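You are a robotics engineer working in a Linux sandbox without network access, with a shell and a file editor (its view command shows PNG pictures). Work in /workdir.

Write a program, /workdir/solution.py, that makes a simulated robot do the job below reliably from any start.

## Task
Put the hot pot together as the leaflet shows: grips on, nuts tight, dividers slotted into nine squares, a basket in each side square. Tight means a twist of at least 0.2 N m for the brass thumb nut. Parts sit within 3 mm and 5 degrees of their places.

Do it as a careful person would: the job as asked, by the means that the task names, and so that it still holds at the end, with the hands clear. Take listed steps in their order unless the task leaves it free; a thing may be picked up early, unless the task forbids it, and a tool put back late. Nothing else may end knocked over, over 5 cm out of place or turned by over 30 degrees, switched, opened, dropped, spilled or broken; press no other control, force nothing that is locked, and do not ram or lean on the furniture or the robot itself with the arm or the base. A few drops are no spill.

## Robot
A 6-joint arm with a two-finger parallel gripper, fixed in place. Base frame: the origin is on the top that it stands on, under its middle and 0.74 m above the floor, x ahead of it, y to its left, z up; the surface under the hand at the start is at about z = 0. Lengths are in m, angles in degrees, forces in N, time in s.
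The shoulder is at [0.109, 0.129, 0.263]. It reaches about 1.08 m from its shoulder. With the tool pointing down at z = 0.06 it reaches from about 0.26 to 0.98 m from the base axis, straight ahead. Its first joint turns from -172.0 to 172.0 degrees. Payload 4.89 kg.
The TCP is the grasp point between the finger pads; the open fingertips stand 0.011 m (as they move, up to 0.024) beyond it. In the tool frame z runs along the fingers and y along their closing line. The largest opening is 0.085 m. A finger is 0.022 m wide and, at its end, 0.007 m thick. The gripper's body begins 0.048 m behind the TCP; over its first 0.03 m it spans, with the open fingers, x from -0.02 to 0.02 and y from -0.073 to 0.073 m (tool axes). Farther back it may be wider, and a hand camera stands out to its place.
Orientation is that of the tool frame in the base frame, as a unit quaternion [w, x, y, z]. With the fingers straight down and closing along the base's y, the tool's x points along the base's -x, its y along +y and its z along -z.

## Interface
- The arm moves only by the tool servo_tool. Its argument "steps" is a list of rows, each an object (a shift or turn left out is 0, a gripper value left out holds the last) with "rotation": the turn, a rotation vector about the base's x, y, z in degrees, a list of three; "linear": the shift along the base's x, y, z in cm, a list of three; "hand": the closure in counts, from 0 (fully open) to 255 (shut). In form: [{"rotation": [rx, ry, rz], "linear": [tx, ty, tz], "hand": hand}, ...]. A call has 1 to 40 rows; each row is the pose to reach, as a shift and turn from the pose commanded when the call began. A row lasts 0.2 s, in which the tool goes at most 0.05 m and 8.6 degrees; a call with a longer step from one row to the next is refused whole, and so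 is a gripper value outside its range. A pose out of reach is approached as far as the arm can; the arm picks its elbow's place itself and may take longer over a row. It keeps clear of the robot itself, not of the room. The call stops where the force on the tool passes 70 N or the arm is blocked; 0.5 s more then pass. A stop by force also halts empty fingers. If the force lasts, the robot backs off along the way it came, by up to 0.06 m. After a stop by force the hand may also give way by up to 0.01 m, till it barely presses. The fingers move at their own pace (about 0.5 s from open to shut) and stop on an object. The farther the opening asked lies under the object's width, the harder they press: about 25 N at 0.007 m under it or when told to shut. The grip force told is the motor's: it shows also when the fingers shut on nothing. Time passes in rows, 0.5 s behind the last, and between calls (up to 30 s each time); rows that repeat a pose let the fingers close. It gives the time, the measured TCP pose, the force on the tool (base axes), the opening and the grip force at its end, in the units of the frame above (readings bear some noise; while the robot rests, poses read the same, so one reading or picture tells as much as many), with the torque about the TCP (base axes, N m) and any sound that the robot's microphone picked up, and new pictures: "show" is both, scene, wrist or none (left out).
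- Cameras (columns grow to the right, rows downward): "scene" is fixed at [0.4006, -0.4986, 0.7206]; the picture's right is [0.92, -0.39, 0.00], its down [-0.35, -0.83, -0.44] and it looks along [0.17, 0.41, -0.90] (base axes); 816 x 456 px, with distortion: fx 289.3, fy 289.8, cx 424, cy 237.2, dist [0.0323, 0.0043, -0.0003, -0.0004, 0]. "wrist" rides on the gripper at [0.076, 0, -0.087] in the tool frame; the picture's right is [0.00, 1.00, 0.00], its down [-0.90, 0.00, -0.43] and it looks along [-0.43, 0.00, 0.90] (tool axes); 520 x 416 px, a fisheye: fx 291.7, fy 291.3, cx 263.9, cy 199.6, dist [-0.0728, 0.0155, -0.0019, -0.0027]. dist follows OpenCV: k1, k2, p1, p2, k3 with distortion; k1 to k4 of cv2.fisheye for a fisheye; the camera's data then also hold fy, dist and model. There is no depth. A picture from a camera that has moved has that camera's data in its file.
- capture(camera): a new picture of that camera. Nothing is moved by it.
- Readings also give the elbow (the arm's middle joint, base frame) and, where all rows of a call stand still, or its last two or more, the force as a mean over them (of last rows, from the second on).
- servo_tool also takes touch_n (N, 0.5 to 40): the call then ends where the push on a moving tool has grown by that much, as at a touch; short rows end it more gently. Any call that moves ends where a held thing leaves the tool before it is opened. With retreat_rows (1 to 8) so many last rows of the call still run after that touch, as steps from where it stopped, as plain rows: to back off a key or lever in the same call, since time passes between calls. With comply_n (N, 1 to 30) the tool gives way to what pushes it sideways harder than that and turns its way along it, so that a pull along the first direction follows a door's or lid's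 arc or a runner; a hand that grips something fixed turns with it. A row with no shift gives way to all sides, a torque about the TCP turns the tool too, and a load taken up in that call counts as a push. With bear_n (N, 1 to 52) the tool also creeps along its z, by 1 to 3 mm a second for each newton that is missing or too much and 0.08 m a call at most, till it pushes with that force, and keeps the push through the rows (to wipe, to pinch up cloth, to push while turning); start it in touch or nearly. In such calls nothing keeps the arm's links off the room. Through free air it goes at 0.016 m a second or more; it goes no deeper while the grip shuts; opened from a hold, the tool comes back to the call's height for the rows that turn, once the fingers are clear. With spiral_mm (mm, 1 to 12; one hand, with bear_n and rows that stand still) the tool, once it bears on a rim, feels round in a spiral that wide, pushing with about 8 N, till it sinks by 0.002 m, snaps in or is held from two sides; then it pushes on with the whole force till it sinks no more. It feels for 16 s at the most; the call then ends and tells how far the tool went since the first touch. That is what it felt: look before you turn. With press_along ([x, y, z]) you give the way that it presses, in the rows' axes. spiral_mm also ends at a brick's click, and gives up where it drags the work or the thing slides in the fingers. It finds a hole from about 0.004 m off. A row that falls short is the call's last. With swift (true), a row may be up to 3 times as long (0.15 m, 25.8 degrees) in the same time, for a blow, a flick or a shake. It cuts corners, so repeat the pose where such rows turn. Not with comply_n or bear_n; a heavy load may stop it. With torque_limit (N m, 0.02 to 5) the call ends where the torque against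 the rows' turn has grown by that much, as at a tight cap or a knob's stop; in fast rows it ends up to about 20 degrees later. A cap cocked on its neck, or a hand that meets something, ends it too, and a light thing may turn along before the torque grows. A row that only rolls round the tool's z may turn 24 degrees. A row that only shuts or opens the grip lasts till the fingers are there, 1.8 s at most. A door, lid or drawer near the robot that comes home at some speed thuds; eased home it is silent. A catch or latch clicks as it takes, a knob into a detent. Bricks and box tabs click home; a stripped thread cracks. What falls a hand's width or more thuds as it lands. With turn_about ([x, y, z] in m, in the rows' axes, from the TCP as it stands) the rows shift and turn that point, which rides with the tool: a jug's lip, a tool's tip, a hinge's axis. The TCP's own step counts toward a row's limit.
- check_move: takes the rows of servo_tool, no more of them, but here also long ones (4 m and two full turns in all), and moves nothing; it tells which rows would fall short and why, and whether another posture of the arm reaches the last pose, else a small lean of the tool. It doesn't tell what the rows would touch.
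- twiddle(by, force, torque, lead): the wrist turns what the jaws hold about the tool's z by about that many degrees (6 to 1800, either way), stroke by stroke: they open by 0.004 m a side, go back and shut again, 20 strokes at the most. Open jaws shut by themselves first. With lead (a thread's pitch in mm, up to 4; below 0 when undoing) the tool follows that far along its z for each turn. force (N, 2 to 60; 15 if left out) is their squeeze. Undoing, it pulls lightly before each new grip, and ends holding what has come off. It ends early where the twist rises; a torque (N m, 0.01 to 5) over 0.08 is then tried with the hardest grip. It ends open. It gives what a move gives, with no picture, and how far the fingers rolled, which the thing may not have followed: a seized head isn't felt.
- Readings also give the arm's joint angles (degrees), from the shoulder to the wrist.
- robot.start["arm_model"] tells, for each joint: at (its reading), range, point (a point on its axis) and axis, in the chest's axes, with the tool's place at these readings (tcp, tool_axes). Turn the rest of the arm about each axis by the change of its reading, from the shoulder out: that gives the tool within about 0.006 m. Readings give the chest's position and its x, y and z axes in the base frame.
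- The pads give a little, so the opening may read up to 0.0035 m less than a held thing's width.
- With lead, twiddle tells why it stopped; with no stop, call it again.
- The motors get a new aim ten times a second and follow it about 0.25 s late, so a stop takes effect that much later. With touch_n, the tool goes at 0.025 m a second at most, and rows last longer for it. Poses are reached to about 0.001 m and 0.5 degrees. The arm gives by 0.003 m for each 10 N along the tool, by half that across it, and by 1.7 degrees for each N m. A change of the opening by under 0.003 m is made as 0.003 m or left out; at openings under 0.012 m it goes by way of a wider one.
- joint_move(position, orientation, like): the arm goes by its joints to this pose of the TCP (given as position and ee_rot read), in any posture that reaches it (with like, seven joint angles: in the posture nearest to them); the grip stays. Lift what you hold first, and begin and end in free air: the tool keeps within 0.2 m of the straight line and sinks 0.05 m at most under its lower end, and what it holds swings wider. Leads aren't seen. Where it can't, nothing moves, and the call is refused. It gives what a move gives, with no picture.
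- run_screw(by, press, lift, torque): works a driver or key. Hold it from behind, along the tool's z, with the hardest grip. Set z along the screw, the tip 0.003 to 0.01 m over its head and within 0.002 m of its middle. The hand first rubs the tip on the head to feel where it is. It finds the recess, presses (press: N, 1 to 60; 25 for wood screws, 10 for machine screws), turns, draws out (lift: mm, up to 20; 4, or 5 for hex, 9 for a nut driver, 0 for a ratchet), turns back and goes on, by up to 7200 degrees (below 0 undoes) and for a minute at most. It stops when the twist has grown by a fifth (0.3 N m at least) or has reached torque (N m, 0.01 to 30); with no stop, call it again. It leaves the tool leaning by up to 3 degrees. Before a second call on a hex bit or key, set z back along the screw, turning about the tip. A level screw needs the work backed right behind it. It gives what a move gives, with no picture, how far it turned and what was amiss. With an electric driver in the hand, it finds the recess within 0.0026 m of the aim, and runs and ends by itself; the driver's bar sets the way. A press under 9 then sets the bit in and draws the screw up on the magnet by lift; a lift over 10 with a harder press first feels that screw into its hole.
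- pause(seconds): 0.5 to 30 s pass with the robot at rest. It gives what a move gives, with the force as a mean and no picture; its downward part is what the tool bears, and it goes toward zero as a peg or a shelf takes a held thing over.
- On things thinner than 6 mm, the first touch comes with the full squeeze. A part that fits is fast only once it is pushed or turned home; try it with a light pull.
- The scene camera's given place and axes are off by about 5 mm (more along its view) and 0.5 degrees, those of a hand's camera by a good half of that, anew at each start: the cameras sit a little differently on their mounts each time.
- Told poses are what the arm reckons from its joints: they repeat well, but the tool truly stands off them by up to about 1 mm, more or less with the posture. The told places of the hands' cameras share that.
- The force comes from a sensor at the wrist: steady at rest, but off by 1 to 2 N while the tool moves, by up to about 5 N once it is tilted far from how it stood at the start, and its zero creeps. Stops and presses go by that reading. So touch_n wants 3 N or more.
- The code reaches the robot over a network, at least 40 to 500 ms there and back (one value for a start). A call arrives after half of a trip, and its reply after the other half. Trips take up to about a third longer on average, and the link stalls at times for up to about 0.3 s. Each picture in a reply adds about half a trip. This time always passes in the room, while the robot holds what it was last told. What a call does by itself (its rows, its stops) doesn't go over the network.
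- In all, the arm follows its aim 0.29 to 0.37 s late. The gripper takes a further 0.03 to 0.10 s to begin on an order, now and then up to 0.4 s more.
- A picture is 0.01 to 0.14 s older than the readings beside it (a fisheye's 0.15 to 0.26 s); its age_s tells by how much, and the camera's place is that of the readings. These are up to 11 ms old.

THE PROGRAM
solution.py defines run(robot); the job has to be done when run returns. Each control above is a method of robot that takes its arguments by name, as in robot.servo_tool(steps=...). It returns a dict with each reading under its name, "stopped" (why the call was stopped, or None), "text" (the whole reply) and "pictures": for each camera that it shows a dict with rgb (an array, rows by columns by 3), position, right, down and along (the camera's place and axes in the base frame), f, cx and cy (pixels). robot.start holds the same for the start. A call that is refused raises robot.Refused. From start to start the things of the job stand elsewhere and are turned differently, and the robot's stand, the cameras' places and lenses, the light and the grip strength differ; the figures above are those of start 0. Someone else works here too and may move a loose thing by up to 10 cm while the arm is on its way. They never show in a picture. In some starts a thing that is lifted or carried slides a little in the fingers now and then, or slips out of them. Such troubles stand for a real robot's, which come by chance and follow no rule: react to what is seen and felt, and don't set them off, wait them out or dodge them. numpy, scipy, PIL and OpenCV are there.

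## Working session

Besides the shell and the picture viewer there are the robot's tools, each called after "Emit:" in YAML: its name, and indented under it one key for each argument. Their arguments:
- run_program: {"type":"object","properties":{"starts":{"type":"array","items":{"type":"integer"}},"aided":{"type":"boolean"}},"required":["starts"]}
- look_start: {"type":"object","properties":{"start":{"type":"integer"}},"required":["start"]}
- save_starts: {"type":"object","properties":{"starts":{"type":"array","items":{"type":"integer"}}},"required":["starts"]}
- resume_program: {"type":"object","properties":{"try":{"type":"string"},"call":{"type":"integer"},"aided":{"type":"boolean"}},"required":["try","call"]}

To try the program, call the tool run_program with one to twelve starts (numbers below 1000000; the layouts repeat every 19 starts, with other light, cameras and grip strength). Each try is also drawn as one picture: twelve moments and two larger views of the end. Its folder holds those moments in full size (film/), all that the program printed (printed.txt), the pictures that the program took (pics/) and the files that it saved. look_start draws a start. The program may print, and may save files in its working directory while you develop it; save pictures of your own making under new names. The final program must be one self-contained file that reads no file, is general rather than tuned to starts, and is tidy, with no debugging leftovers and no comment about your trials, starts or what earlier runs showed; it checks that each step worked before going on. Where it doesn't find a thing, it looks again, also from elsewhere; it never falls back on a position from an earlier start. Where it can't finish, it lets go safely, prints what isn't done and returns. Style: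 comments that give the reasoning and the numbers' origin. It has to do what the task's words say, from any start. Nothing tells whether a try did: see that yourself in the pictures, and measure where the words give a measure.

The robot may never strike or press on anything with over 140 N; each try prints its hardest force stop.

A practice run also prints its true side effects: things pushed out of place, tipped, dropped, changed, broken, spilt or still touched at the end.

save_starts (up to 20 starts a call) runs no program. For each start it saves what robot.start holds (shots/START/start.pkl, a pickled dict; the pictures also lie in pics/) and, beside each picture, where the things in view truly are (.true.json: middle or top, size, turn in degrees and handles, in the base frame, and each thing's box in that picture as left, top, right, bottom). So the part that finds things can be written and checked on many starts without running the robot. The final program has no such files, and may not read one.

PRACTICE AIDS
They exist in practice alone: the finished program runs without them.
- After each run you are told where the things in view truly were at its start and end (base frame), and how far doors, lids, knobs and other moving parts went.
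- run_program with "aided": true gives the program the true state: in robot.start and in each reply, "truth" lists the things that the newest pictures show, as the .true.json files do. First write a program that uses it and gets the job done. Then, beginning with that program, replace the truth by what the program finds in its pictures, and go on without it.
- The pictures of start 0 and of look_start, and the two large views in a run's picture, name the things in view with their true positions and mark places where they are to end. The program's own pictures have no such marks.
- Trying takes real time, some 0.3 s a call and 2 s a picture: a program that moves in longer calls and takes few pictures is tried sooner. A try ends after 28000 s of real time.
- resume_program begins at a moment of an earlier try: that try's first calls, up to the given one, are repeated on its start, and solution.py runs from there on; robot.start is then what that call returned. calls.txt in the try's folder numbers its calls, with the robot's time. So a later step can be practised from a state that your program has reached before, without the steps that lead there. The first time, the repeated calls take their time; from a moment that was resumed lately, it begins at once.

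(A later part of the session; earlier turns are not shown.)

```bash
cd /workdir; cat dev/src/60_cell.py dev/src/70_take.py
```

```text
# ---------------------------------------------------------------------------------- the bench

CAMERA = np.array([0.076, 0.0, -0.087])        # the hand camera in the tool's axes
OVER_ALL = 0.40                                # a TCP height that clears even the leaflet
OVER_PARTS = KNOB_TOP + 0.02                   # what travels lower may meet a basket that was moved
TURNS = np.array([0, 20, -20, 45, -45, 90, -90, 135, -135, 180])    # to try, the smallest first


class Bench:
    """What is known of the things on the table, and moving and looking among them."""

    def __init__(self, robot):
        self.robot = robot
        self.arm = Arm(robot)
        self.pot = self.rack = None
        self.room = []             # the leaflet and the wall behind it
        self.overview = []         # the first pictures of the table
        self.parts = []            # grips, nuts and baskets that stand on the table
        self.racked = []           # the dividers in the rack
        self.filled = []           # the pot's seats that have their parts
        self.lost = None           # a spot near which a part has gone astray
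        self.stray = None          # that part, any way up, once it has been seen
        self.dragged = np.zeros(3)  # how far the rack was pulled from its place
        self.held = None           # in the tool's axes

    def fitted(self, *kinds):
        return [seat.on(self.pot)[0] for seat in self.filled if seat.kind in kinds]

    def blocks(self, but=()):
        things = [self.pot, self.rack, *self.room, *self.parts, *self.fitted("basket")]
        return ([b for thing in things if thing and thing not in but for b in blocks_of(thing)]
                + ([block_round(self.stray)] if self.stray and self.stray not in but else []))

    def details(self):
        """The same obstacles, but with the pot and the rack piece by piece, and without the stray."""
        things = [*self.room, *self.parts, *self.racked, *self.fitted(*SKINS)]
        return ([b for thing in things for b in blocks_of(thing)]
                + [b for thing in (self.pot, self.rack) if thing for b in details_of(thing)])

    def balls(self):
        hand = hand_balls(self.arm.opening)
        return np.vstack([hand, load_balls(self.held)]) if self.held else hand

    def way(self, start, goal, balls):
        hang = max((balls[:, 3] - balls[:, :3] @ tool_axes(pose)[2]).max() for pose in (start, goal))
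        return route(start, goal, balls, self.blocks(), OVER_PARTS + hang)

    def travel(self, goals):
        """Goes to the first of these poses that the arm can get to; returns its index."""
        goals, balls, stops = np.array(goals), self.balls(), 0
        for index in np.flatnonzero(clearance(goals, balls, self.blocks()) > 0.002):
            rows = self.way(self.arm.pose, goals[index], balls)
            if rows is None:
                continue
            try:
                self.arm.follow(rows)
                return index
            except Stuck as stuck:
                note('STUCK', stuck)  #DBG
                stops += 1
                if stops > 1 or "out of reach" not in str(stuck):
                    raise
        raise NoWay("the arm has no free way there")

    def look_at(self, target, away, yaws=None, tilts=(0, 15, 30, 45), high=10.0):
        """A picture of a point from `away`, with the first of these tilts and yaws that the arm
        can get to. The camera looks 25 degrees ahead of the fingers, which hide the picture's
        lower half; so the target is put `high` degrees above the picture's middle."""
        goals = []
        for tilt, yaw in itertools.product(tilts, self.arm.pose[3] + TURNS if yaws is None else yaws):
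            pose = make_pose(target, yaw, tilt + high - 25.0)
            sight = heading(yaw) * math.sin(math.radians(tilt)) - UP * math.cos(math.radians(tilt))
            goals.append(shifted(pose, -away * sight - tool_axes(pose) @ CAMERA))
        self.travel(goals)
        return self.arm.look()

    def look_round(self, point):
        """Four pictures from above a point, which show the table to about 0.55 m round it."""
        swing = posture(make_pose(point, 0.0)[None])[1][0]
        views = []
        for turn in (-135, -45, 45, 135):
            with contextlib.suppress(NoWay):
                self.travel([make_pose(point, swing + turn)])
                views.append(self.arm.look())
        return views or [self.arm.look()]

    def rise(self):
        """Goes up from the start pose. Far round to its right, the arm also has to swing forward
        to get its elbow past the pole."""
        start = to_polar(self.arm.pose)
        for swing in range(0, 45, 5):
            rows = polar_path([start, above(start + [0, swing, 0, 0, 0, 0], OVER_ALL)])
            if is_free(rows, self.arm.pose, self.balls(), [], 0.015):
                self.arm.follow(rows)
                return

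    def survey(self):
        """Finds the pot, the leaflet and the parts, and the true mount of the hand camera."""
        self.rise()
        self.arm.jaws(0.085)
        views = self.find_pot()
        self.see_room(views)

        # Pictures from two heights tell the camera's shift on its mount from its tilt, and those
        # with the pot far to one side tell its roll. As told, the camera is 3 mm off, and the
        # grips' holes have 0.6 mm of play. The room to stand aside is along the leaflet.
        facing = self.room[0].yaw if self.room else bearing(self.pot.place)
        stations = [(turn, side) for turn, sides in ((0, (-1, 0, 1)), (180, (1, 0, -1))) for side in sides]
        for turn, side in stations:
            spot = self.pot.point([0, 0, 0.06]) + 0.2 * side * heading(facing + 90.0)
            with contextlib.suppress(NoWay):           # the other stations will do
                views.append(self.look_at(spot, 0.28, facing + turn + TURNS, (15, 0, 30)))
        self.pot, share, self.arm.mount = fit(views, self.pot, ON_TABLE, (12, 6, 3, 2), calibrate=True)
        note('calib', self.pot, share, self.arm.mount[:3] * 1e3, np.degrees(self.arm.mount[3:]), *self.room)  #DBG
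        self.arm.find_bias()
        note('bias', self.arm.bias * 1e3)  #DBG
        if share < 0.45:
            raise Trouble("the pot's outline does not fit the pictures")
        self.overview = views
        self.see_room(views)
        self.update_parts(views, self.pot.place, 0.62)

    def see_room(self, views):
        for _, place, yaw in spot_leaflets(views, self.pot.place)[:1]:
            leaflet = upright("leaflet", place, yaw)
            self.room = [leaflet, spot_wall(views, leaflet)]

    def find_pot(self):
        """A pot in plain sight scores over 0.5, other things under 0.45. The arm only moves over
        a sure one, or else over the best ones that it saw from where it started."""
        room = (SHOULDER, 0.9)
        found = spot_pots([View(self.robot.capture(camera="scene")["pictures"]["scene"])], *room)
        if not found or found[0][0] < 0.55:
            found = sorted(found + spot_pots(self.look_round(self.arm.point), *room), key=lambda f: -f[0])
        for _, place, _ in found[:4]:
            views = self.look_round(place + OVER_ALL * UP)
            for score, place, yaw in spot_pots(views, place, 0.35)[:1]:
                note('pot', score, found[0][0])  #DBG
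                if score > 0.5:
                    self.pot = upright("pot", place, yaw)
                    return views
        raise Trouble("the pot was not found")

    def update_parts(self, views, centre, half):
        """Takes over what these pictures show within `half` of a point, and forgets things that
        they ought to show there but do not."""
        def in_sight(thing):
            top = thing.point([0, 0, PATCHES[thing.kind][1]])[None, None]
            return apart(thing.place, centre) < half - 0.01 and any(
                np.isfinite(view.read(view.rgb[..., 0], top)).all() for view in views)

        fixed = [b for thing in (self.pot, *self.room) for b in blocks_of(thing)]
        if not self.rack or apart(self.rack.place, centre) < half:
            # Its dividers hide much of the rack, so its colour gives its place only within 4 cm.
            for _, place, _ in spot_parts(views, "rack", centre, half, fixed)[:1]:
                if not self.rack or apart(place, self.rack.place) > 0.05:
                    self.rack = upright("rack", place, self.rack.yaw if self.rack else 0.0)
        if self.rack:
            fixed.append(block(self.rack.place, 0.0, 0.0, 0.0, RACK_TOP, 0.1))
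        for kind in LOOSE_KINDS:
            elsewhere = [part.point(BODIES[kind]) for part in (*self.fitted(kind), self.stray) if part and part.kind == kind]
            found = spot_parts([view.without(elsewhere) for view in views], kind, centre, half, fixed)
            note('spot', kind, [(round(s, 2), *p[:2].round(3).tolist(), int(y)) for s, p, y in found])  #DBG
            seen = [upright(kind, place, yaw) for _, place, yaw in found]
            self.parts = seen + [part for part in self.parts if part.kind != kind or not (
                in_sight(part) or any(apart(part.place, other.place) < 0.025 for other in seen))]
        note('rack', self.rack)  #DBG

    def table_pieces(self):
        """Spots round the pot from which, together, the whole table within reach shows."""
        spots = [self.pot.point(radius * heading(turn + 45 * radius))
                 for radius, turn in itertools.product((0.25, 0.5), range(0, 360, 45))]
        blocks = STAND + [b for thing in self.room for b in blocks_of(thing)]
        return [spot for spot in spots if distance(spot, blocks) > 0.03 and apart(spot, SHOULDER) < 1.05]

    def search(self, found):
        """Looks over the table, piece by piece, till `found()` holds; tells whether it does."""
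        for spot in self.table_pieces():
            if found():
                break
            with contextlib.suppress(NoWay):           # the other pieces overlap this one
                self.update_parts([self.look_at(spot, 0.38)], spot, 0.25)
        return found()


# ---------------------------------------------------------------------------------- taking things

# Where each kind is pinched: the height on it, and how far the fingertips go past that point. On
# flat things this leaves them 3 to 4 mm over the table.
PINCH = {"grip": (0.010, 0.0055), "nut": (0.011, 0.0055), "basket": (0.094, 0.013), "divider": (0.046, 0.012)}
HOVER = 0.07                                   # from here the open jaws frame a thing in the picture

# The pads leave a thing free along its x. It may also slide downward in them, and pivot a little.
IN_JAWS = spread(0.005, 0.001, 0.00002, 0.2, 0.02, 0.7)
SLIDING = spread(0.0002, 0.0002, 0.005, 0.3, 1.0, 0.7)


class Grasp:
    def __init__(self, thing, turn, pitch, width, opening, cost):
        height, past = PINCH[thing.kind]
        if height < 0.02:
            height += 0.009 * abs(math.sin(math.radians(pitch)))     # a leaning pad's corner dips
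        yaw = thing.yaw + turn
        pinch = make_pose(thing.point([0, 0, height]), yaw, pitch)
        self.pose = shifted(pinch, (past - finger_reach(width)) * tool_axes(pinch)[:, 2])
        self.turn, self.pitch, self.width, self.opening, self.cost = turn, pitch, width, opening, cost
        self.thing = thing
        self.posed = upright(thing.kind, thing.place, yaw) if thing.kind in ROUND_KINDS else thing

    def on(self, thing):
        return Grasp(thing, self.turn, self.pitch, self.width, self.opening, self.cost)


def grasps(thing):
    """Ways to take a thing. Leaning gains reach and gets round neighbours; it costs more towards
    the camera's side, where the camera comes low and sees the thing at a slant."""
    leans = {0: 0.0, -15: 1.0, -30: 2.0, 15: 2.0, -45: 3.5, 30: 4.0}
    if thing.kind == "divider":
        leans = {-20: 0.0, -30: 1.0, -40: 3.0}     # so that the camera sees its near end
        jaws = [(0, 0.002, 0.016, 0.0)]
    elif thing.kind == "grip":
        jaws = [(0, 2 * GRIP_HALF[1], 0.046, 0.0), (90, 2 * GRIP_HALF[0], 0.085, 3.0)]
    else:
        width = 2 * (NUT_RADIUS if thing.kind == "nut" else KNOB_RADIUS)
        jaws = [(turn, width, 0.042, 0.0) for turn in range(0, 180, 15)]
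    return [Grasp(thing, turn + flip, pitch, width, opening, cost + leans[pitch])
            for turn, width, opening, cost in jaws for flip in (0, 180) for pitch in leans]


def in_tool(thing, pose):
    axes = tool_axes(pose)
    return Thing(thing.kind, (thing.place - pose[:3]) @ axes, axes.T @ thing.axes)


def tool_pose(held, seat):
    """The tool pose that brings a held thing onto its seat."""
    axes = seat.axes @ held.axes.T
    return pose_of(seat.place - axes @ held.place, axes)


class Picker(Bench):
    """Takes things from the table and keeps track of how they lie in the jaws."""

    def turning(self, poses):
        """How far the wrist has to turn to each pose, in half turns."""
        now = to_polar(self.arm.pose)[3]
        return np.array([abs(to_polar(pose)[3] - now) for pose in poses]) / 180.0

    def seat_costs(self, held, opening, seats):
        """For each of these seats, how awkward it is to bring a thing held like this there."""
        poses = np.array([tool_pose(held, seat) for seat in seats])
        balls = hand_balls(opening)
        body = balls[balls[:, 2] < -0.03]
        gaps = np.min([clearance(poses, body, self.blocks()), clearance(poses, balls, self.blocks(but=[self.pot])),
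                       clearance(raised(poses, 0.09), balls, self.blocks())], axis=0)
        return np.where(gaps > 0.001, 100.0 * np.maximum(0.0, 0.02 - gaps) + self.turning(poses), np.inf)

    def best_grasp(self, things, seats, blocks_for):
        """The easiest grasp on any of these things with which it can also be put in place."""
        options = []
        for thing in things:
            blocks = blocks_for(thing)
            for opening, group in itertools.groupby(grasps(thing), lambda grasp: grasp.opening):
                group = list(group)
                poses = np.array([grasp.pose for grasp in group])
                gaps = np.min([clearance(raised(poses, lift), hand_balls(opening), blocks)
                               for lift in (0.0, HOVER / 2, HOVER, 0.13)], axis=0)
                costs = 250.0 * np.maximum(0.0, 0.015 - gaps) + self.turning(poses)
                options += [(grasp.cost + cost, grasp) for grasp, cost, gap in zip(group, costs, gaps) if gap > 0.002]
        for _, grasp in sorted(options, key=lambda option: option[0]):
            held = in_tool(grasp.posed, grasp.pose)
            if not seats or np.isfinite(self.seat_costs(held, grasp.width + 0.012, seats)).any():
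                return grasp
        return None

    def close_on(self, grasp):
        """Comes down from the hover pose, shuts the jaws and checks what they hold by its width."""
        if self.arm.feel(grasp.pose, 8.0, pace=0.005):
            self.arm.straight(raised(self.arm.pose, HOVER))
            raise Astray(f"the hand met something on its way down to the {grasp.thing.kind}", grasp.thing.place)
        self.arm.settle_on(grasp.pose)
        self.width = self.arm.jaws(0.0)
        note('grasp', grasp.thing, grasp.turn, grasp.pitch, self.width, self.arm.pose)  #DBG
        if not -min(0.004, grasp.width / 2) < self.width - grasp.width < 0.003:
            self.arm.jaws(grasp.opening)
            self.arm.straight(raised(grasp.pose, HOVER))
            raise Astray(f"the jaws shut to {self.width * 1000:.1f} mm, which is no {grasp.thing.kind}", grasp.thing.place)
        # The pads bring the thing into their middle and into line with them.
        held = in_tool(grasp.posed, self.arm.pose)
        planned = in_tool(grasp.posed, grasp.pose)
        self.held = Thing(held.kind, held.place * [1, 0, 1], planned.axes)

    def fetch_part(self, kind, seats):
        """Picks up a grip, a nut or a basket. Since things may be moved at any time, it is looked
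        at from above with its neighbours, and once more between the open jaws."""
        def of_kind():
            return [part for part in self.parts if part.kind == kind]

        def choose(parts):
            return self.best_grasp(parts, seats, lambda part: self.blocks(but=[part]))

        looked, doubts = None, 0
        for _ in range(10):
            if not self.search(of_kind):
                raise Astray(f"no {kind} stands on the table", self.pot.place)
            grasp = choose([part for part in of_kind() if looked is not None and apart(part.place, looked) < 0.03])
            grasp = grasp or choose(of_kind())
            spot = (grasp.thing if grasp else of_kind()[0]).place
            if looked is None or apart(spot, looked) > 0.03:
                yaws = grasp.pose[3] + TURNS if grasp else None
                self.update_parts([self.look_at(spot, 0.33, yaws)], spot, 0.2)
                looked = spot
                continue
            if not grasp:
                break
            self.arm.jaws(grasp.opening)
            self.travel([raised(grasp.pose, HOVER)])
            seen, share, _ = fit([self.arm.look()], grasp.posed, ON_TABLE, (14, 6, 3))
            note('hover', seen, share, (seen.place - grasp.thing.place) * 1e3)  #DBG
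            if share < 0.4:
                looked, doubts = None, doubts + 1
                if doubts > 2:
                    break
                continue
            grasp.thing.place = seen.place * [1, 1, 0]
            if kind not in ROUND_KINDS:
                grasp.thing.axes = level_axes(seen.yaw)
            if apart(seen.place, spot) < 0.006:
                self.parts.remove(grasp.thing)
                self.close_on(grasp.on(grasp.thing))
                self.held = self.seen_in_jaws(self.arm.look(), IN_JAWS)[0]
                self.arm.straight(raised(self.arm.pose, 0.11))
                return
        self.parts = [part for part in self.parts if apart(part.place, spot) > 0.015]
        raise Astray(f"the {kind} does not stand so that it can be taken as usual", spot)

    def find_dividers(self):
        """The dividers in the rack, each with whether its slots seem to be up. The look is repeated
        from another side till it is squarely on the rack and has all their ends in sight."""
        for attempt in range(4):
            if not self.search(lambda: self.rack):
                raise Trouble("the rack is nowhere to be seen")
            aim = self.rack
            yaws = sorted(aim.yaw + np.arange(0.0, 360.0, 90.0), key=lambda yaw: abs(wrap(yaw - self.arm.pose[3])))
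            self.arm.jaws(0.085)
            view = self.look_at(aim.place + RACK_TOP * UP, 0.28, np.roll(yaws, -min(attempt, 1)), high=15.0)
            self.update_parts([view], aim.place, 0.2)
            lines, self.racked = spot_dividers([view], self.rack.place), []
            for _, place, yaw in lines:
                divider = upright("divider", place + (RACK_TOP - DIVIDER_HEIGHT) * UP, yaw)
                shift, plain = divider_shift(view, divider)
                note('divider', divider.moved(np.array([shift, 0, 0, 0, 0, 0])), plain)  #DBG
                if plain > 0.3:
                    self.racked.append(divider.moved(np.array([shift, 0, 0, 0, 0, 0])))
            if self.racked:
                self.rack = rack_under(self.racked, self.rack.place)
                square = apart(self.rack.place, aim.place) < 0.04 and abs(wrap(self.rack.yaw - aim.yaw, 90.0)) < 20
                if attempt == 3 or (square and len(self.racked) == len(lines)):
                    return [(divider, slots_up(view, divider)) for divider in self.racked]
        raise Astray("no divider stands in the rack", self.rack.place)

    def hover_over(self, grasp):
        """Looks at a divider from just above. Tells whether its slots are up, or None if it is not
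        in its place any more."""
        self.arm.jaws(grasp.opening)
        self.travel([raised(grasp.pose, HOVER)])
        view, ends = self.arm.look(), (near_end(grasp.thing, self.arm.axes),)
        shift, plain = divider_shift(view, grasp.thing, ends)
        note('hover', shift * 1e3, plain)  #DBG
        return slots_up(view, grasp.thing, ends) if plain > 0.3 and abs(shift) < 0.004 else None

    def take_divider(self, grasp):
        self.racked.remove(grasp.thing)
        self.close_on(grasp)

    def divider_grasp(self, dividers, among, seats):
        def blocks_for(divider):
            return self.blocks(but=[self.rack]) + [b for other in among if other is not divider for b in blocks_of(other)]

        return self.best_grasp(dividers, seats, blocks_for)

    def within_reach(self, seats, way=np.zeros(3)):
        """Those of the rack's dividers that the hand could take if the rack were moved by `way`."""
        moved = [Thing("divider", divider.place + way, divider.axes) for divider in self.racked]
        return [divider for divider, there in zip(self.racked, moved) if self.divider_grasp([there], moved, seats)]

    def slide_rack(self, way):
        """Moves the rack by the divider that is held in it: as far along `way` as the arm reaches,
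        and as leaves the rack 1 cm off everything else."""
        shifts = np.linspace(0.0, 1.0, 13)[1:, None] * way
        blocks, rack = self.blocks(but=[self.rack]), self.rack.point(box(DIVIDER_HALF, 0.08, 0.01, 0.06))
        free = clearance(self.arm.pose + np.pad(shifts, ((0, 0), (0, 3))), hand_balls(0.016), blocks) > 0.002
        outline = np.linspace(rack[:, None], rack[None], 9).reshape(-1, 3)
        free &= distance(outline + shifts[:, None], blocks + STAND).min(1) > 0.01
        if free[0]:
            start = self.arm.point
            self.arm.feel(shifted(self.arm.pose, shifts[np.cumprod(free).sum() - 1]), 20.0)
            moved = (self.arm.point - start) * [1, 1, 0]
            note('slid rack', moved * 1e3, self.arm.reading['ft_force'])  #DBG
            self.dragged += moved
            for thing in (self.rack, *self.racked):
                thing.place = thing.place + moved
            self.arm.straight(shifted(self.arm.pose, -0.001 * unit(way)))       # off the posts again

    def bring_rack_in_reach(self, seats):
        """The hand can only lean along a divider, so those that stand crosswise may be too far or
        too near for it. It then moves the rack by one that it can take; tells whether it did."""
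        handles = self.within_reach(seats)
        if len(handles) in (0, len(self.racked)):
            return False
        ways = [shift * self.rack.axes[:, 1] for shift in (0.0, 0.02, -0.02, 0.04, -0.04, 0.07, -0.07)]
        way = max(ways, key=lambda way: len(self.within_reach(seats, way)))
        if not way.any():
            return False
        leading = max(handles, key=lambda divider: divider.place @ way)
        grasp = self.divider_grasp([leading], self.racked, seats)
        if self.hover_over(grasp) is not None:
            self.take_divider(grasp)
            self.slide_rack(way + 0.01 * unit(way))
            self.let_go()
        return True

    def fetch_divider(self, up, seats):
        """Picks up a divider that has its slots up, or down. The look from close by decides that.
        Before the last one is lifted out, it takes the rack back to its place."""
        other_way = []
        for attempt in range(6):
            dividers = [(divider, seems_up) for divider, seems_up in self.find_dividers()
                        if all(apart(divider.place, place) > 0.01 for place in other_way)]
            if not dividers:
                raise Astray(f"the rack holds no divider with its slots {'up' if up else 'down'}", self.rack.place)
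            if attempt < 2 and not other_way and self.bring_rack_in_reach(seats):
                continue
            likely = [divider for divider, seems_up in dividers if seems_up == up]
            grasp = self.divider_grasp(likely or [divider for divider, _ in dividers], self.racked, seats)
            is_up = self.hover_over(grasp) if grasp else None
            if is_up == up:
                self.take_divider(grasp)
                if len(self.fitted("divider")) == 3 and self.dragged.any():
                    self.slide_rack(-self.dragged)
                self.arm.straight(raised(self.arm.pose, 0.11))
                return
            if is_up is not None:
                other_way.append(grasp.thing.place)
        raise Trouble("no divider could be taken from the rack")

    def let_go(self):
        """Opens just far enough to come free, and backs away upward."""
        self.held = None
        self.arm.jaws(min(0.085, max(self.width + 0.010, 0.014)))
        self.arm.straight(raised(self.arm.pose, HOVER))

    def load(self, held):
        """A held thing in the base frame."""
        return Thing(held.kind, self.arm.point + self.arm.axes @ held.place, self.arm.axes @ held.axes)

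    def seen_in_jaws(self, view, leeway, lower=0.0):
        """How the held thing lies by this picture, and how well that fits. Where it fits badly,
        what was thought before stands."""
        if abs(self.held.axes[1, 0]) > 0.7:                # held by its ends
            leeway = leeway[[1, 0, 2, 4, 3, 5]]
        load = self.load(self.held)
        load.place[2] -= lower
        seen, share, _ = fit([view], load, leeway, (10, 5, 2))
        seen = in_tool(seen, self.arm.pose)
        pivot = Rotation.from_matrix(seen.axes @ self.held.axes.T).as_rotvec() * [0, 1, 0]
        note('load', seen.kind, lower, (seen.place - self.held.place) * 1e3, np.degrees(pivot[1]), share)  #DBG
        if share < 0.4:
            return self.held, 0.0
        return Thing(seen.kind, seen.place * [1, 0, 1], Rotation.from_rotvec(pivot).as_matrix() @ self.held.axes), share

    def see_slide(self, view):
        """Follows a held grip that has slid down in the jaws."""
        seen, _ = max((self.seen_in_jaws(view, SLIDING, lower) for lower in (0.0, 0.005)), key=lambda fitted: fitted[1])
        if np.linalg.norm(seen.place - self.held.place) > 0.001:
            note('SLID')  #DBG
            self.held = seen


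def rack_under(dividers, near):
    """The rack that has these dividers in its slots, and lies nearest to a rough place."""
    yaw = dividers[0].yaw + np.median([wrap(divider.yaw - dividers[0].yaw, 180.0) for divider in dividers])
    along, across, _ = (np.array([divider.place - near for divider in dividers]) @ level_axes(yaw)).T
    middles = [across.min() - slot for slot in RACK_SLOTS]
    middle = min(middles, key=lambda m: abs(m) + 10.0 * max(0.0, across.max() - m - RACK_SLOTS[-1] - 0.01))
    return upright("rack", near + level_axes(yaw) @ [np.median(along), middle, 0.0], yaw)


def near_end(divider, axes):
    """The sign of the divider's end that lies on the camera's side of the tool."""
    return int(np.sign(divider.axes[:, 0] @ axes[:, 0]))
```

```bash
cd /workdir; cat dev/src/80_put.py dev/src/90_job.py dev/src/dbg.py dev/src/t4.py dev/plan.py
```

```text
# ---------------------------------------------------------------------------------- fitting

NUT_REST = 0.0775                              # the nut slides this low on the stud before it bites

# The height of a thing's foot from which it is felt down, with room for a slide in the jaws.
LEAD_IN = {"grip": STUD_TOP + 0.012, "nut": STUD_TOP + 0.012, "divider": RIM_TOP + 0.016, "basket": RIM_TOP + 0.016}
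# So close to its seat's height a thing can't be standing on an edge any more, and may have slid
# by as much. A grip may slide by more than that, so the camera has to follow it.
NEARLY_DOWN = {"grip": 0.003, "nut": 0.005, "divider": 0.018, "basket": 0.022}


class Seat:
    """A part's place in the pot's own axes, and the turns in which it fits there."""

    def __init__(self, kind, place, turns, slots_up=False):
        self.kind, self.place, self.turns, self.slots_up = kind, np.array(place), turns, slots_up

    def on(self, pot):
        return [upright(self.kind, pot.point(self.place), pot.yaw + turn) for turn in self.turns]


class Fitter(Picker):
    """Puts held things in their places on the pot."""
    spirals_left = 9               # feeling round may drag the pot by 5 mm, and it has to stay within 5 cm

    def see_pot(self, views):
        """Follows the pot, which slides when it is worked on; tells whether the pictures fit it."""
        pot, share, _ = fit(views, self.pot, ON_TABLE)
        note('pot', pot, share, (pot.place - self.pot.place) * 1e3)  #DBG
        if share < 0.4 or apart(pot.place, self.pot.place) > 0.015:
            return False
        self.pot.place, self.pot.axes = pot.place * [1, 1, 0], level_axes(pot.yaw)
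        return True

    def look_into_pot(self, *yaws):
        """Measures the pot from above its middle. The camera's errors drop out between opposite
        yaws, and also with the one yaw that the hand will have at work."""
        away = 0.31 if self.held and self.held.kind == "basket" else 0.26
        for _ in range(3):
            views = [self.look_at(self.pot.point([0, 0, 0.06]), away, yaw + TURNS, (15, 0, 30)) for yaw in yaws]
            if self.see_pot(views):
                return views
            for _, place, turn in spot_pots(views, self.pot.place, 0.15)[:1]:
                pot = upright(self.pot.kind, place, self.pot.yaw + wrap(turn - self.pot.yaw, 180.0))
                self.pot = fit(views, pot, ON_TABLE, (14, 6, 3))[0]
        raise Trouble("the pot is not where it was")

    def pot_stands(self, view):
        """Checks the pot in a picture from just over a seat. Over a lug too little of it shows
        for a measurement, but enough to tell that it was moved."""
        if self.held.kind in ("divider", "basket"):
            return self.see_pot([view])
        pot, share, _ = fit([view], self.pot, ON_TABLE)
        note('pot stands', share, (pot.place - self.pot.place) * 1e3)  #DBG
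        return share > 0.4 and apart(pot.place, self.pot.place) < 0.008

    def press_down(self, height, force=6.0):
        """Feels straight down to a little under a height, and tells whether it met anything. A
        brush with a chamfer on the way doesn't end it."""
        for _ in range(3):
            before = self.arm.point[2]
            if not self.arm.feel(make_pose([*self.arm.point[:2], height - 0.007], *self.arm.pose[3:]), force):
                return False
            note('lowered', (self.arm.point[2] - height) * 1e3, self.arm.reading['ft_force'])  #DBG
            if self.arm.point[2] < height + 0.002 or before - self.arm.point[2] < 0.003:
                break
        return True

    def lower(self, seat):
        """Feels the held thing down to its seat, and round for it if it stands on an edge."""
        def height():
            return tool_pose(self.held, seat)[2]

        for on_edge in (False, True) if self.spirals_left else (False,):
            if on_edge:
                self.spirals_left -= 1
                self.arm.servo([{}] * 5, bear_n=10.0, spiral_mm=2.5, press_along=[0, 0, -1])
                note('spiral', (self.arm.pose - tool_pose(self.held, seat))[:3] * 1e3, [l for l in self.arm.reading['text'].split('\n') if 'went' in l])  #DBG
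                self.arm.straight(raised(self.arm.pose, 0.001))
            if not self.press_down(height()):
                return False
            if seat.kind == "grip" and self.arm.point[2] > height() + NEARLY_DOWN[seat.kind]:
                self.see_slide(self.arm.look())
            if self.arm.point[2] < height() + NEARLY_DOWN[seat.kind]:
                return True
        return False

    def put(self, seat):
        """Brings the held thing onto its seat, and still holds it."""
        lift = LEAD_IN[seat.kind] - seat.place[2]
        for again in range(4):
            costs = self.seat_costs(self.held, self.width + 0.012, seat.on(self.pot))
            choice = costs.argmin()
            if costs[choice] == np.inf:
                raise Trouble(f"the hand cannot get to the {seat.kind}'s place")

            def lead_in():
                return raised(tool_pose(self.held, seat.on(self.pot)[choice]), lift)

            if again:
                self.look_into_pot(lead_in()[3])
            self.travel([lead_in()])
            view = self.arm.look()
            if not again and not self.pot_stands(view):
                continue
            if seat.kind == "grip":
                self.see_slide(view)
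            self.arm.settle_on(lead_in())
            if self.lower(seat.on(self.pot)[choice]):
                return
            self.arm.straight(raised(self.arm.pose, lead_in()[2] - self.arm.point[2]))
        raise Trouble(f"the {seat.kind} does not go into its place")

    def feel_top(self, point):
        """Presses lightly on a point with a fingertip, and tells how far above it something is met
        (-0.007 if nothing is)."""
        self.arm.jaws(0.0)
        taps = [make_pose(point - 0.003 * heading(yaw + 90.0) + finger_reach(0.0) * UP, yaw)
                for yaw in self.arm.pose[3] + TURNS]
        tap = taps[self.travel([raised(tap, 0.035) for tap in taps])]
        proud = self.arm.point[2] - tap[2] if self.press_down(tap[2]) else -0.007
        self.arm.straight(raised(tap, HOVER))
        return proud

    def sits(self, seat, look):
        """Checks a part on its seat, by touch or in the picture that `look()` takes."""
        wanted = seat.on(self.pot)[0]
        if seat.kind == "divider":
            return abs(self.feel_top(wanted.point([0, 0, DIVIDER_HEIGHT]))) < 0.0025
        if seat.kind == "nut":
            return True            # taking it anew to turn it will tell
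        if seat.kind == "basket":
            wanted.kind = "knob"   # the steel cup hardly shows against the pot
        seen, share, _ = fit([look()], wanted, ON_TABLE, (10, 5, 2))
        note('sits', seat.kind, share, (seen.place - wanted.place) * 1e3)  #DBG
        return share > 0.35 and apart(seen.place, wanted.place) < 0.0022

    def turn_nut(self, seat, proud, undo):
        """Turns down a nut that stands `proud` of its place, and tells whether the twist rose. It
        runs 5.5 mm on a 1 mm thread, after up to a turn to catch it. The stop at 0.25 N m is a
        quarter more than is asked and about all that a weak grip holds; fingers that slip on the
        tight nut still work it a little tighter."""
        lower = NUT_REST + NUT_HEIGHT - NUT_TOP - proud
        grasps = [Grasp(nut.moved(np.array([0, 0, -lower, 0, 0, 0])), 0, 0, 2 * NUT_RADIUS, 0.036, 0.0)
                  for nut in seat.on(self.pot)]
        grasps.sort(key=lambda grasp: self.turning([grasp.pose])[0])
        self.arm.jaws(grasps[0].opening)
        grasp = grasps[self.travel([raised(grasp.pose, HOVER) for grasp in grasps])]
        self.close_on(grasp)
        self.held = None
        if undo:
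            self.arm.call("twiddle", by=-400, force=25, torque=0.5, lead=-1.0)
            note('undo', self.arm.pose[2:4] * [1e3, 1], [l for l in self.arm.reading['text'].split('\n')[12:]])  #DBG
        lowest = grasp.pose[2] - proud
        for torque in [0.25] * 8 + [0.22] * 3:
            lead = 1.0 if self.arm.point[2] > lowest + 0.0015 else 0.01    # no lower than the nut goes
            tight = "torque" in self.arm.call("twiddle", by=720, force=15, torque=torque, lead=lead)
            note('twiddle', self.arm.pose[2:4] * [1e3, 1], [l for l in self.arm.reading['text'].split('\n')[12:]], [(t['centre'], t['yaw']) for t in self.arm.reading.get('truth', []) if 'nut' in t['name'] and t['centre'][2] > 0.05])  #DBG
            if tight:
                self.arm.call("twiddle", by=90, force=15, torque=0.32, lead=0.01)
                note('twiddle', [l for l in self.arm.reading['text'].split('\n')[12:]])  #DBG
                break
            if self.arm.point[2] < lowest - 0.001:
                self.arm.straight(raised(self.arm.pose, lowest - self.arm.point[2]))
        self.arm.straight(raised(self.arm.pose, HOVER))
        return tight

    def tighten(self, seat):
        """A nut is done when the twist has risen and its top is felt where a nut on the grip has
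        it. One that binds higher up has caught askew, and is undone by a turn first."""
        top = self.pot.point([*seat.place[:2], NUT_TOP])
        proud, tight = NUT_REST + NUT_HEIGHT - NUT_TOP, False
        for _ in range(3):
            tight = self.turn_nut(seat, max(proud, 0.0), undo=tight and proud > 0)
            proud = self.feel_top(top)
            if tight and abs(proud) < 0.0025:
                return
        raise Astray("the nut does not come tight on its grip", top)
# ---------------------------------------------------------------------------------- the job

ANY_TURN = range(0, 360, 15)
SEATS = ([Seat("grip", [side * STUD_X, 0.0, LUG_TOP], (90, -90)) for side in (1, -1)]
         + [Seat("nut", [side * STUD_X, 0.0, NUT_REST], ANY_TURN) for side in (1, -1)]
         + [Seat("divider", [0.0, side * SLOT_X, POT_FLOOR], (0, 180), slots_up=True) for side in (1, -1)]
         + [Seat("divider", [side * SLOT_X, 0.0, POT_FLOOR], (90, -90)) for side in (1, -1)]
         + [Seat("basket", SQUARE_X * heading(turn) + POT_FLOOR * UP, ANY_TURN) for turn in (0.0, 90.0, 180.0, 270.0)])


MOST_SETBACKS, MOST_STEPS = 8, 24              # on the way to one seat


class Job(Rescuer):
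    def open_seats(self):
        """The empty seats of the leaflet's first step that is not done."""
        empty = [seat for seat in SEATS if seat not in self.filled]
        return [seat for seat in empty if (seat.kind, seat.slots_up) == (empty[0].kind, empty[0].slots_up)]

    def finish(self, seat):
        self.stray = None
        if seat.kind == "nut":
            self.tighten(seat)
        self.filled.append(seat)
        self.lost = None
        self.pot.kind = POT_KINDS[len(self.fitted("grip"))]

    def fill(self, seat):
        if not self.held:
            if seat.kind in ("grip", "nut"):
                self.look_into_pot(self.arm.pose[3], self.arm.pose[3] + 180.0)
            if seat.kind == "divider":
                self.fetch_divider(seat.slots_up, seat.on(self.pot))
            else:
                self.fetch_part(seat.kind, seat.on(self.pot))
        self.put(seat)
        self.lost = self.pot.point(seat.place)         # till it is known to sit
        self.let_go()
        if not self.sits(seat, self.arm.look):
            raise Trouble(f"the {seat.kind} does not sit in its place")
        self.finish(seat)

    def inspect(self):
        """Only the baskets stand loose in the finished pot, so they are checked once more."""
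        self.arm.jaws(0.085)
        self.look_into_pot(self.arm.pose[3], self.arm.pose[3] + 180.0)
        for seat in [seat for seat in self.filled if seat.kind == "basket"]:
            knob = seat.on(self.pot)[0].middle
            if not self.sits(seat, functools.partial(self.look_at, knob, 0.2)):
                self.filled.remove(seat)
                raise Astray("a basket has left its place", knob)

    def mend(self, trouble):
        """Frees the hand after a setback. A part that would not go in is set down, to be taken anew."""
        if isinstance(trouble, Astray):
            self.lost = trouble.spot
        if self.held and not isinstance(trouble, Dropped):
            self.put_aside()
            self.move_on()
        else:
            self.back_off()

    def work(self):
        trouble, steps, setbacks = None, collections.Counter(), collections.Counter()
        while True:
            seats, stage = self.open_seats(), len(self.filled)
            steps[stage] += 1
            if steps[stage] > MOST_STEPS or setbacks[stage] > MOST_SETBACKS:
                raise Trouble("too many setbacks")
            note('==', seats[0].kind if seats else 'inspect', bool(trouble), self.lost)  #DBG
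            try:
                if trouble:
                    self.mend(trouble)
                elif not seats:
                    return self.inspect()
                elif self.lost is None:
                    self.fill(seats[0])
                elif seat := self.recover(seats, setbacks[stage] // 2):
                    self.finish(seat)
                trouble = None
            except Trouble as setback:
                print(f"Setback: {setback}")
                note('TROUBLE', setback)  #DBG
                trouble = setback
                setbacks[stage] += 1
                if isinstance(setback, Dropped):
                    self.held = None

    def leave(self):
        """Sets down what is still held, on a free spot or else right below, and takes the hand clear."""
        with contextlib.suppress(Trouble):
            if self.held:
                self.put_aside()
        with contextlib.suppress(Trouble):
            while self.held and not self.arm.feel(raised(self.arm.pose, -0.1), 4.0, pace=0.004):
                pass
        with contextlib.suppress(Trouble):
            self.back_off()


def run(robot):
    job = Job(robot)
    try:
        job.survey()
        job.work()
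    except Trouble as trouble:
        job.leave()
        missing = [seat.kind for seat in SEATS if seat not in job.filled]
        print(f"Stopped: {trouble}. Not done: {', '.join(missing) or 'the last check'}.")

_LOG = open('log.txt', 'w')
_ROBOT = {'n': 0, 'clock': 0}
def _fmt(x):
    if isinstance(x, Thing):
        return f"{x.kind}[{x.place[0]*1e3:.1f},{x.place[1]*1e3:.1f},{x.place[2]*1e3:.1f} yaw {x.yaw:.2f} tilt {np.degrees(x.axes[2,0]):.1f},{np.degrees(x.axes[2,1]):.1f}]"
    if isinstance(x, (float, np.floating)): return f"{x:.4g}"
    if isinstance(x, np.ndarray): return np.array2string(x, precision=4 if np.abs(x).max(initial=0) < 1.5 else 2, suppress_small=True, max_line_width=300)
    if isinstance(x, (list, tuple)): return '(' + ' '.join(_fmt(y) for y in x) + ')'
    return str(x)
def note(*a):
    _LOG.write(f"[{_ROBOT['n']} {_ROBOT['clock']}] " + ' '.join(_fmt(x) for x in a) + '\n'); _LOG.flush()
class _Spy:
    def __init__(s, r): s._r = r; s.start = r.start; s.Refused = r.Refused; s.calls = []
    def __getattr__(s, name):
        f = getattr(s._r, name)
        def g(**kw):
            r = f(**kw); _ROBOT['n'] += 1; _ROBOT['clock'] = r.get('clock', _ROBOT['clock'])
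            s.calls.append((_ROBOT['n'], name, kw, {k: ({c: {a: b for a, b in p.items() if a != 'rgb'} for c, p in v.items()} if k == 'pictures' else v) for k, v in r.items()}))
            if r.get('stopped'): note('  STOP', name, r['stopped'].replace('the force on the tool changed by as much as was asked','touch').split('; the commanded')[0], r.get('position'), r.get('ft_force'), r.get('opening'))
            snd = [l for l in r['text'].split('\n') if 'sound' in l or 'heard' in l]
            if snd: note('  SOUND', snd)
            return r
        return g
_run = run
def run(robot):
    import pickle, time
    spy = _Spy(robot); t = time.process_time()
    try: _run(spy)
    finally:
        note('cpu', time.process_time() - t); pickle.dump(spy.calls, open('calls.pkl', 'wb'))

# practice only: let go of the load part way, to try the recovery
_INJ = {'left': None, 'plan': None, 'count': 0}
_close_on, _let_go = Picker.close_on, Fitter.let_go
def _close(s, grasp):
    _close_on(s, grasp)
    if _INJ['plan'] and grasp.thing.place[2] < 0.05:
        _INJ['left'] = _INJ['plan'](grasp.thing.kind)
        if _INJ['left'] is not None: note('ARMED', grasp.thing.kind, _INJ['left'])
Picker.close_on = _close
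_servo = Arm.servo
def _servo_inj(s, rows, **o):
    if _INJ['left'] is not None and ('touch_n' in o or 'hand' in rows[0]): _INJ['left'] = None
    if _INJ['left'] is not None and 'linear' in rows[0]:
        p = np.array([[0, 0, 0]] + [r['linear'] for r in rows]) / 100
        d = np.cumsum(np.linalg.norm(np.diff(p, axis=0), axis=1))
        if d[-1] > _INJ['left']:
            k = min(int(np.argmax(d > _INJ['left'])) + 1, len(rows) - 1); _INJ['left'] = None
            rows = [dict(r) for r in rows[:k + 2]]
            for r in rows[k:]: r['hand'] = float(np.interp(min(0.085, s.opening + 0.025), JAW_OPENINGS, JAW_COUNTS))
            _servo(s, rows, **o); _servo(s, [{'hand': 255.0}] * 3)
            note('INJECTED', s.point)
            raise Dropped("it slipped out of the fingers", s.point)
        _INJ['left'] -= d[-1]
    return _servo(s, rows, **o)
Arm.servo = _servo_inj
ANY_TURN = range(0, 360, 15)
SEATS = ([Seat("grip", [side * STUD_X, 0.0, LUG_TOP], (90, -90)) for side in (1, -1)]
         + [Seat("nut", [side * STUD_X, 0.0, NUT_REST], ANY_TURN) for side in (1, -1)]
         + [Seat("divider", [0.0, side * SLOT_X, POT_FLOOR], (0, 180), slots_up=True) for side in (1, -1)]
         + [Seat("divider", [side * SLOT_X, 0.0, POT_FLOOR], (90, -90)) for side in (1, -1)]
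         + [Seat("basket", SQUARE_X * heading(turn) + POT_FLOOR * UP, ANY_TURN) for turn in (0.0, 90.0, 180.0, 270.0)])


def run(robot):
    j = Fitter(robot); j.survey()
    rng = np.random.default_rng(int(abs(j.arm.mount[0]) * 1e9))
    k = rng.integers(0, 5)
    def go(seat, drop):
        _INJ['plan'] = (lambda kind: 9.0) if drop else None
        try:
            if seat.kind == 'divider':
                def plan(kind): return rng.uniform(0.06, 0.13 + apart(j.arm.point, j.pot.place))
                _INJ['plan'] = plan if drop else None
                j.fetch_divider(seat.slots_up, seat.on(j.pot))
            else:
                def plan(kind): return rng.uniform(0.06, 0.12 + apart(j.arm.point, j.pot.point(seat.place)))
                _INJ['plan'] = plan if drop else None
                j.fetch_part(seat.kind, seat.on(j.pot))
            j.put(seat); j.let_go(); j.filled.append(seat)
        except Dropped:
            j.held = None; spot = j.arm.point * [1, 1, 0]
            j.arm.straight(raised(j.arm.pose, 0.06)); j.arm.jaws(0.085); ns = []
            y0 = j.arm.pose[3]
            for turn in (0, 90, 180, 270):
                try: j.look_at(spot + 0.03 * UP, 0.32, y0 + turn + TURNS[:5], (25, 10, 0)); ns.append(_ROBOT['n'])
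                except NoWay: pass
            note('DROP', seat.kind, *ns)
            return False
        except Trouble as t:
            note('TROUBLE', t)
            if j.held: raise
            return False
        return True
    try:
        for i, seat in enumerate(SEATS[4:8]):
            if not go(seat, i >= k): break
        for seat in SEATS[8:11] + SEATS[:1] + SEATS[2:3]:
            go(seat, True)
    except Trouble as t: note('END', t)
"""kinematic dry run of the planner on the true layouts, or on shuffled ones"""
exec(open('/workdir/dev/lib.py').read())
exec(open('/workdir/dev/src/90_job.py').read())
def note(*a): pass
WALLS={0:(-90,.745),2:(45,.74),5:(45,.688),7:(180,.245),8:(45,.74),9:(45,.688),10:(45,.74),11:(45,.74),14:(-45,.74)}
class FakeArm:
    def __init__(s,p): s.pose=make_pose(p,0.0); s.opening=0.085; s.len=0; s.mount=np.zeros(6); s.reading={'ft_force':0}
    point=property(lambda s:s.pose[:3].copy()); axes=property(lambda s:tool_axes(s.pose))
    def follow(s,rows,**k):
        assert posture(rows)[0].min()>-0.012,'reach'
        s.len+=len(rows); s.pose=rows[-1].copy(); s.pose[3]=wrap(s.pose[3]); return False
    def straight(s,g): s.follow(np.array([g]))
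    def feel(s,g,*a,**k): s.straight(g); return False
    def jaws(s,o): s.opening=o; return o
    def look(s): return None
def layout(k,rng=None):
    st=pickle.load(open(f'/workdir/shots/{k}/start.pkl','rb'))
    J=json.load(open('/workdir/dev/layouts.json'))[str(k)]
    class R: start=st; Refused=KeyError
    j=Job(R); j.arm=FakeArm([*st['position'][:2],0.4]); y,d=WALLS.get(k,(0,.74))
    j.pot=upright('pot',J['pot'][:2]+[0],J['pot'][2]); j.rack=upright('rack',J['rack'][:2]+[0],J['rack'][2])
    j.room=[upright('leaflet',J['leaflet'][:2]+[0],J['leaflet'][2]),upright('wall',d*heading(y),y)]
    j.parts=[upright(kind,p[:2]+[0],p[2]) for kind in LOOSE_KINDS for p in J[kind]]
    j.racked=[j.rack.moved(np.array([0,y,0.01,0,0,0])) for y in RACK_SLOTS]
    for d in j.racked: d.kind='divider'
    j.racked.sort(key=lambda d:-apart(d.place,j.pot.place))
    return j
def dry(j):
    bad=[]; info=[]
    j.look_round(j.pot.place+OVER_ALL*UP)
    divs=list(j.racked); up={id(d):i<2 for i,d in enumerate(divs)}
    def find_dividers():
        j.arm.jaws(0.085); j.look_at(j.rack.place+RACK_TOP*UP,0.28,sorted(j.rack.yaw+np.arange(0,360,90.),key=lambda y:abs(wrap(y-j.arm.pose[3]))),high=15.0)
        if j.last is not None and j.last in divs and j.last not in j.racked: j.last.place=j.last.place+j.dragged-j.d0
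        j.racked=list(divs); return [(d,up[id(d)]) for d in divs]
    def hover_over(g):
        j.arm.jaws(g.opening); j.travel([raised(g.pose,HOVER)]); return up[id(g.thing)]
    j.hover_over=hover_over
    def take_divider(g):
        j.arm.straight(g.pose); j.width=j.arm.jaws(g.width)
        j.racked.remove(g.thing); j.held=in_tool(g.posed,g.pose); j.last=g.thing; j.d0=j.dragged.copy(); info.append(f'd{g.pitch}'); return True
    j.find_dividers=find_dividers; j.take_divider=take_divider; j.last=None
    for seat in SEATS:
        try:
            seats=seat.on(j.pot)
            if seat.kind in('grip','nut'):
                for y in (j.arm.pose[3],j.arm.pose[3]+180): j.look_at(j.pot.point([0,0,.06]),0.26,y+TURNS,(15,0,30))
            if seat.kind=='divider':
                j.fetch_divider(seat.slots_up,seats); divs.remove(j.last)
                if j.dragged.any(): info.append(f'<{np.linalg.norm(j.dragged):.3f}>')
            else:
                ch=lambda: j.best_grasp([p for p in j.parts if p.kind==seat.kind],seats,lambda p:j.blocks(but=[p]))
                g=ch()
                if not g: raise Trouble('no grasp '+str([(p.place[:2].round(2),round(apart(p.place,SHOULDER),2)) for p in j.parts if p.kind==seat.kind]))
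                j.look_at(g.thing.place,0.33,g.pose[3]+TURNS); g=ch()
                info.append(f'{g.pitch}'+('e' if seat.kind=='grip' and g.turn%180 else ''))
                j.arm.jaws(g.opening); j.travel([raised(g.pose,HOVER)]); j.arm.straight(g.pose); j.width=j.arm.jaws(g.width)
                j.parts.remove(g.thing)
                j.held=in_tool(g.posed,g.pose); j.arm.straight(raised(g.pose,0.11))
            c=j.seat_costs(j.held,j.width+0.012,seats)
            goal=tool_pose(j.held,seats[c.argmin()]); j.travel([raised(goal,LEAD_IN[seat.kind]-seat.place[2])]); j.arm.straight(goal); j.let_go()
            j.filled.append(seat)
        except (Trouble,AssertionError) as t:
            import traceback
            bad.append(f'{seat.kind}: {t} @{[f.lineno for f in traceback.extract_tb(sys.exc_info()[2])][:3]}'); j.held=None
    return info,bad
def mixed(seed):
    rng=np.random.default_rng(seed)
    while True:
        a,b=rng.integers(0,19,2); j,o=layout(a),layout(b); turn=j.room[1].yaw-o.room[1].yaw
        R=level_axes(turn); n=heading(j.room[1].yaw)
        c=j.pot.place+n*((j.room[1].place-j.pot.place)@n-(o.room[1].place-o.pot.place)@heading(o.room[1].yaw))+heading(j.room[1].yaw+90)*rng.uniform(-.03,.03)
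        f=lambda t,s=0.0,y=0.0:upright(t.kind,c+R@(t.place-o.pot.place)+[*rng.uniform(-s,s,2),0],t.yaw+turn+rng.uniform(-y,y))
        j.pot,j.room[0],j.rack,j.parts=f(o.pot),f(o.room[0]),f(o.rack,0.01,10),[f(p,0.01,180) for p in o.parts]
        j.racked=[j.rack.moved(np.array([0,y,0.01,0,0,0])) for y in RACK_SLOTS]
        for d in j.racked: d.kind='divider'
        j.racked.sort(key=lambda d:-apart(d.place,j.pot.place))
        if all(0.28<apart(p.place,SHOULDER)<1.05 and distance(p.place,STAND)>0.06 for p in j.parts) and 0.29<apart(j.rack.place,SHOULDER)<0.95 and distance(j.rack.place,STAND)>0.12: return j,(a,b)
if __name__=='__main__' and sys.argv[1:2]==['mix']:
    for k in range(int(sys.argv[2]),int(sys.argv[3])):
        j,ab=mixed(k); info,bad=dry(j)
        if bad: print(k,[int(x) for x in ab],' '.join(info),bad,flush=True)
elif __name__=='__main__':
    for k in map(int,sys.argv[1:] or range(19)):
        t=time.time(); j=layout(k); info,bad=dry(j); print(k,' '.join(info),j.arm.len,bad,round(time.time()-t))
```

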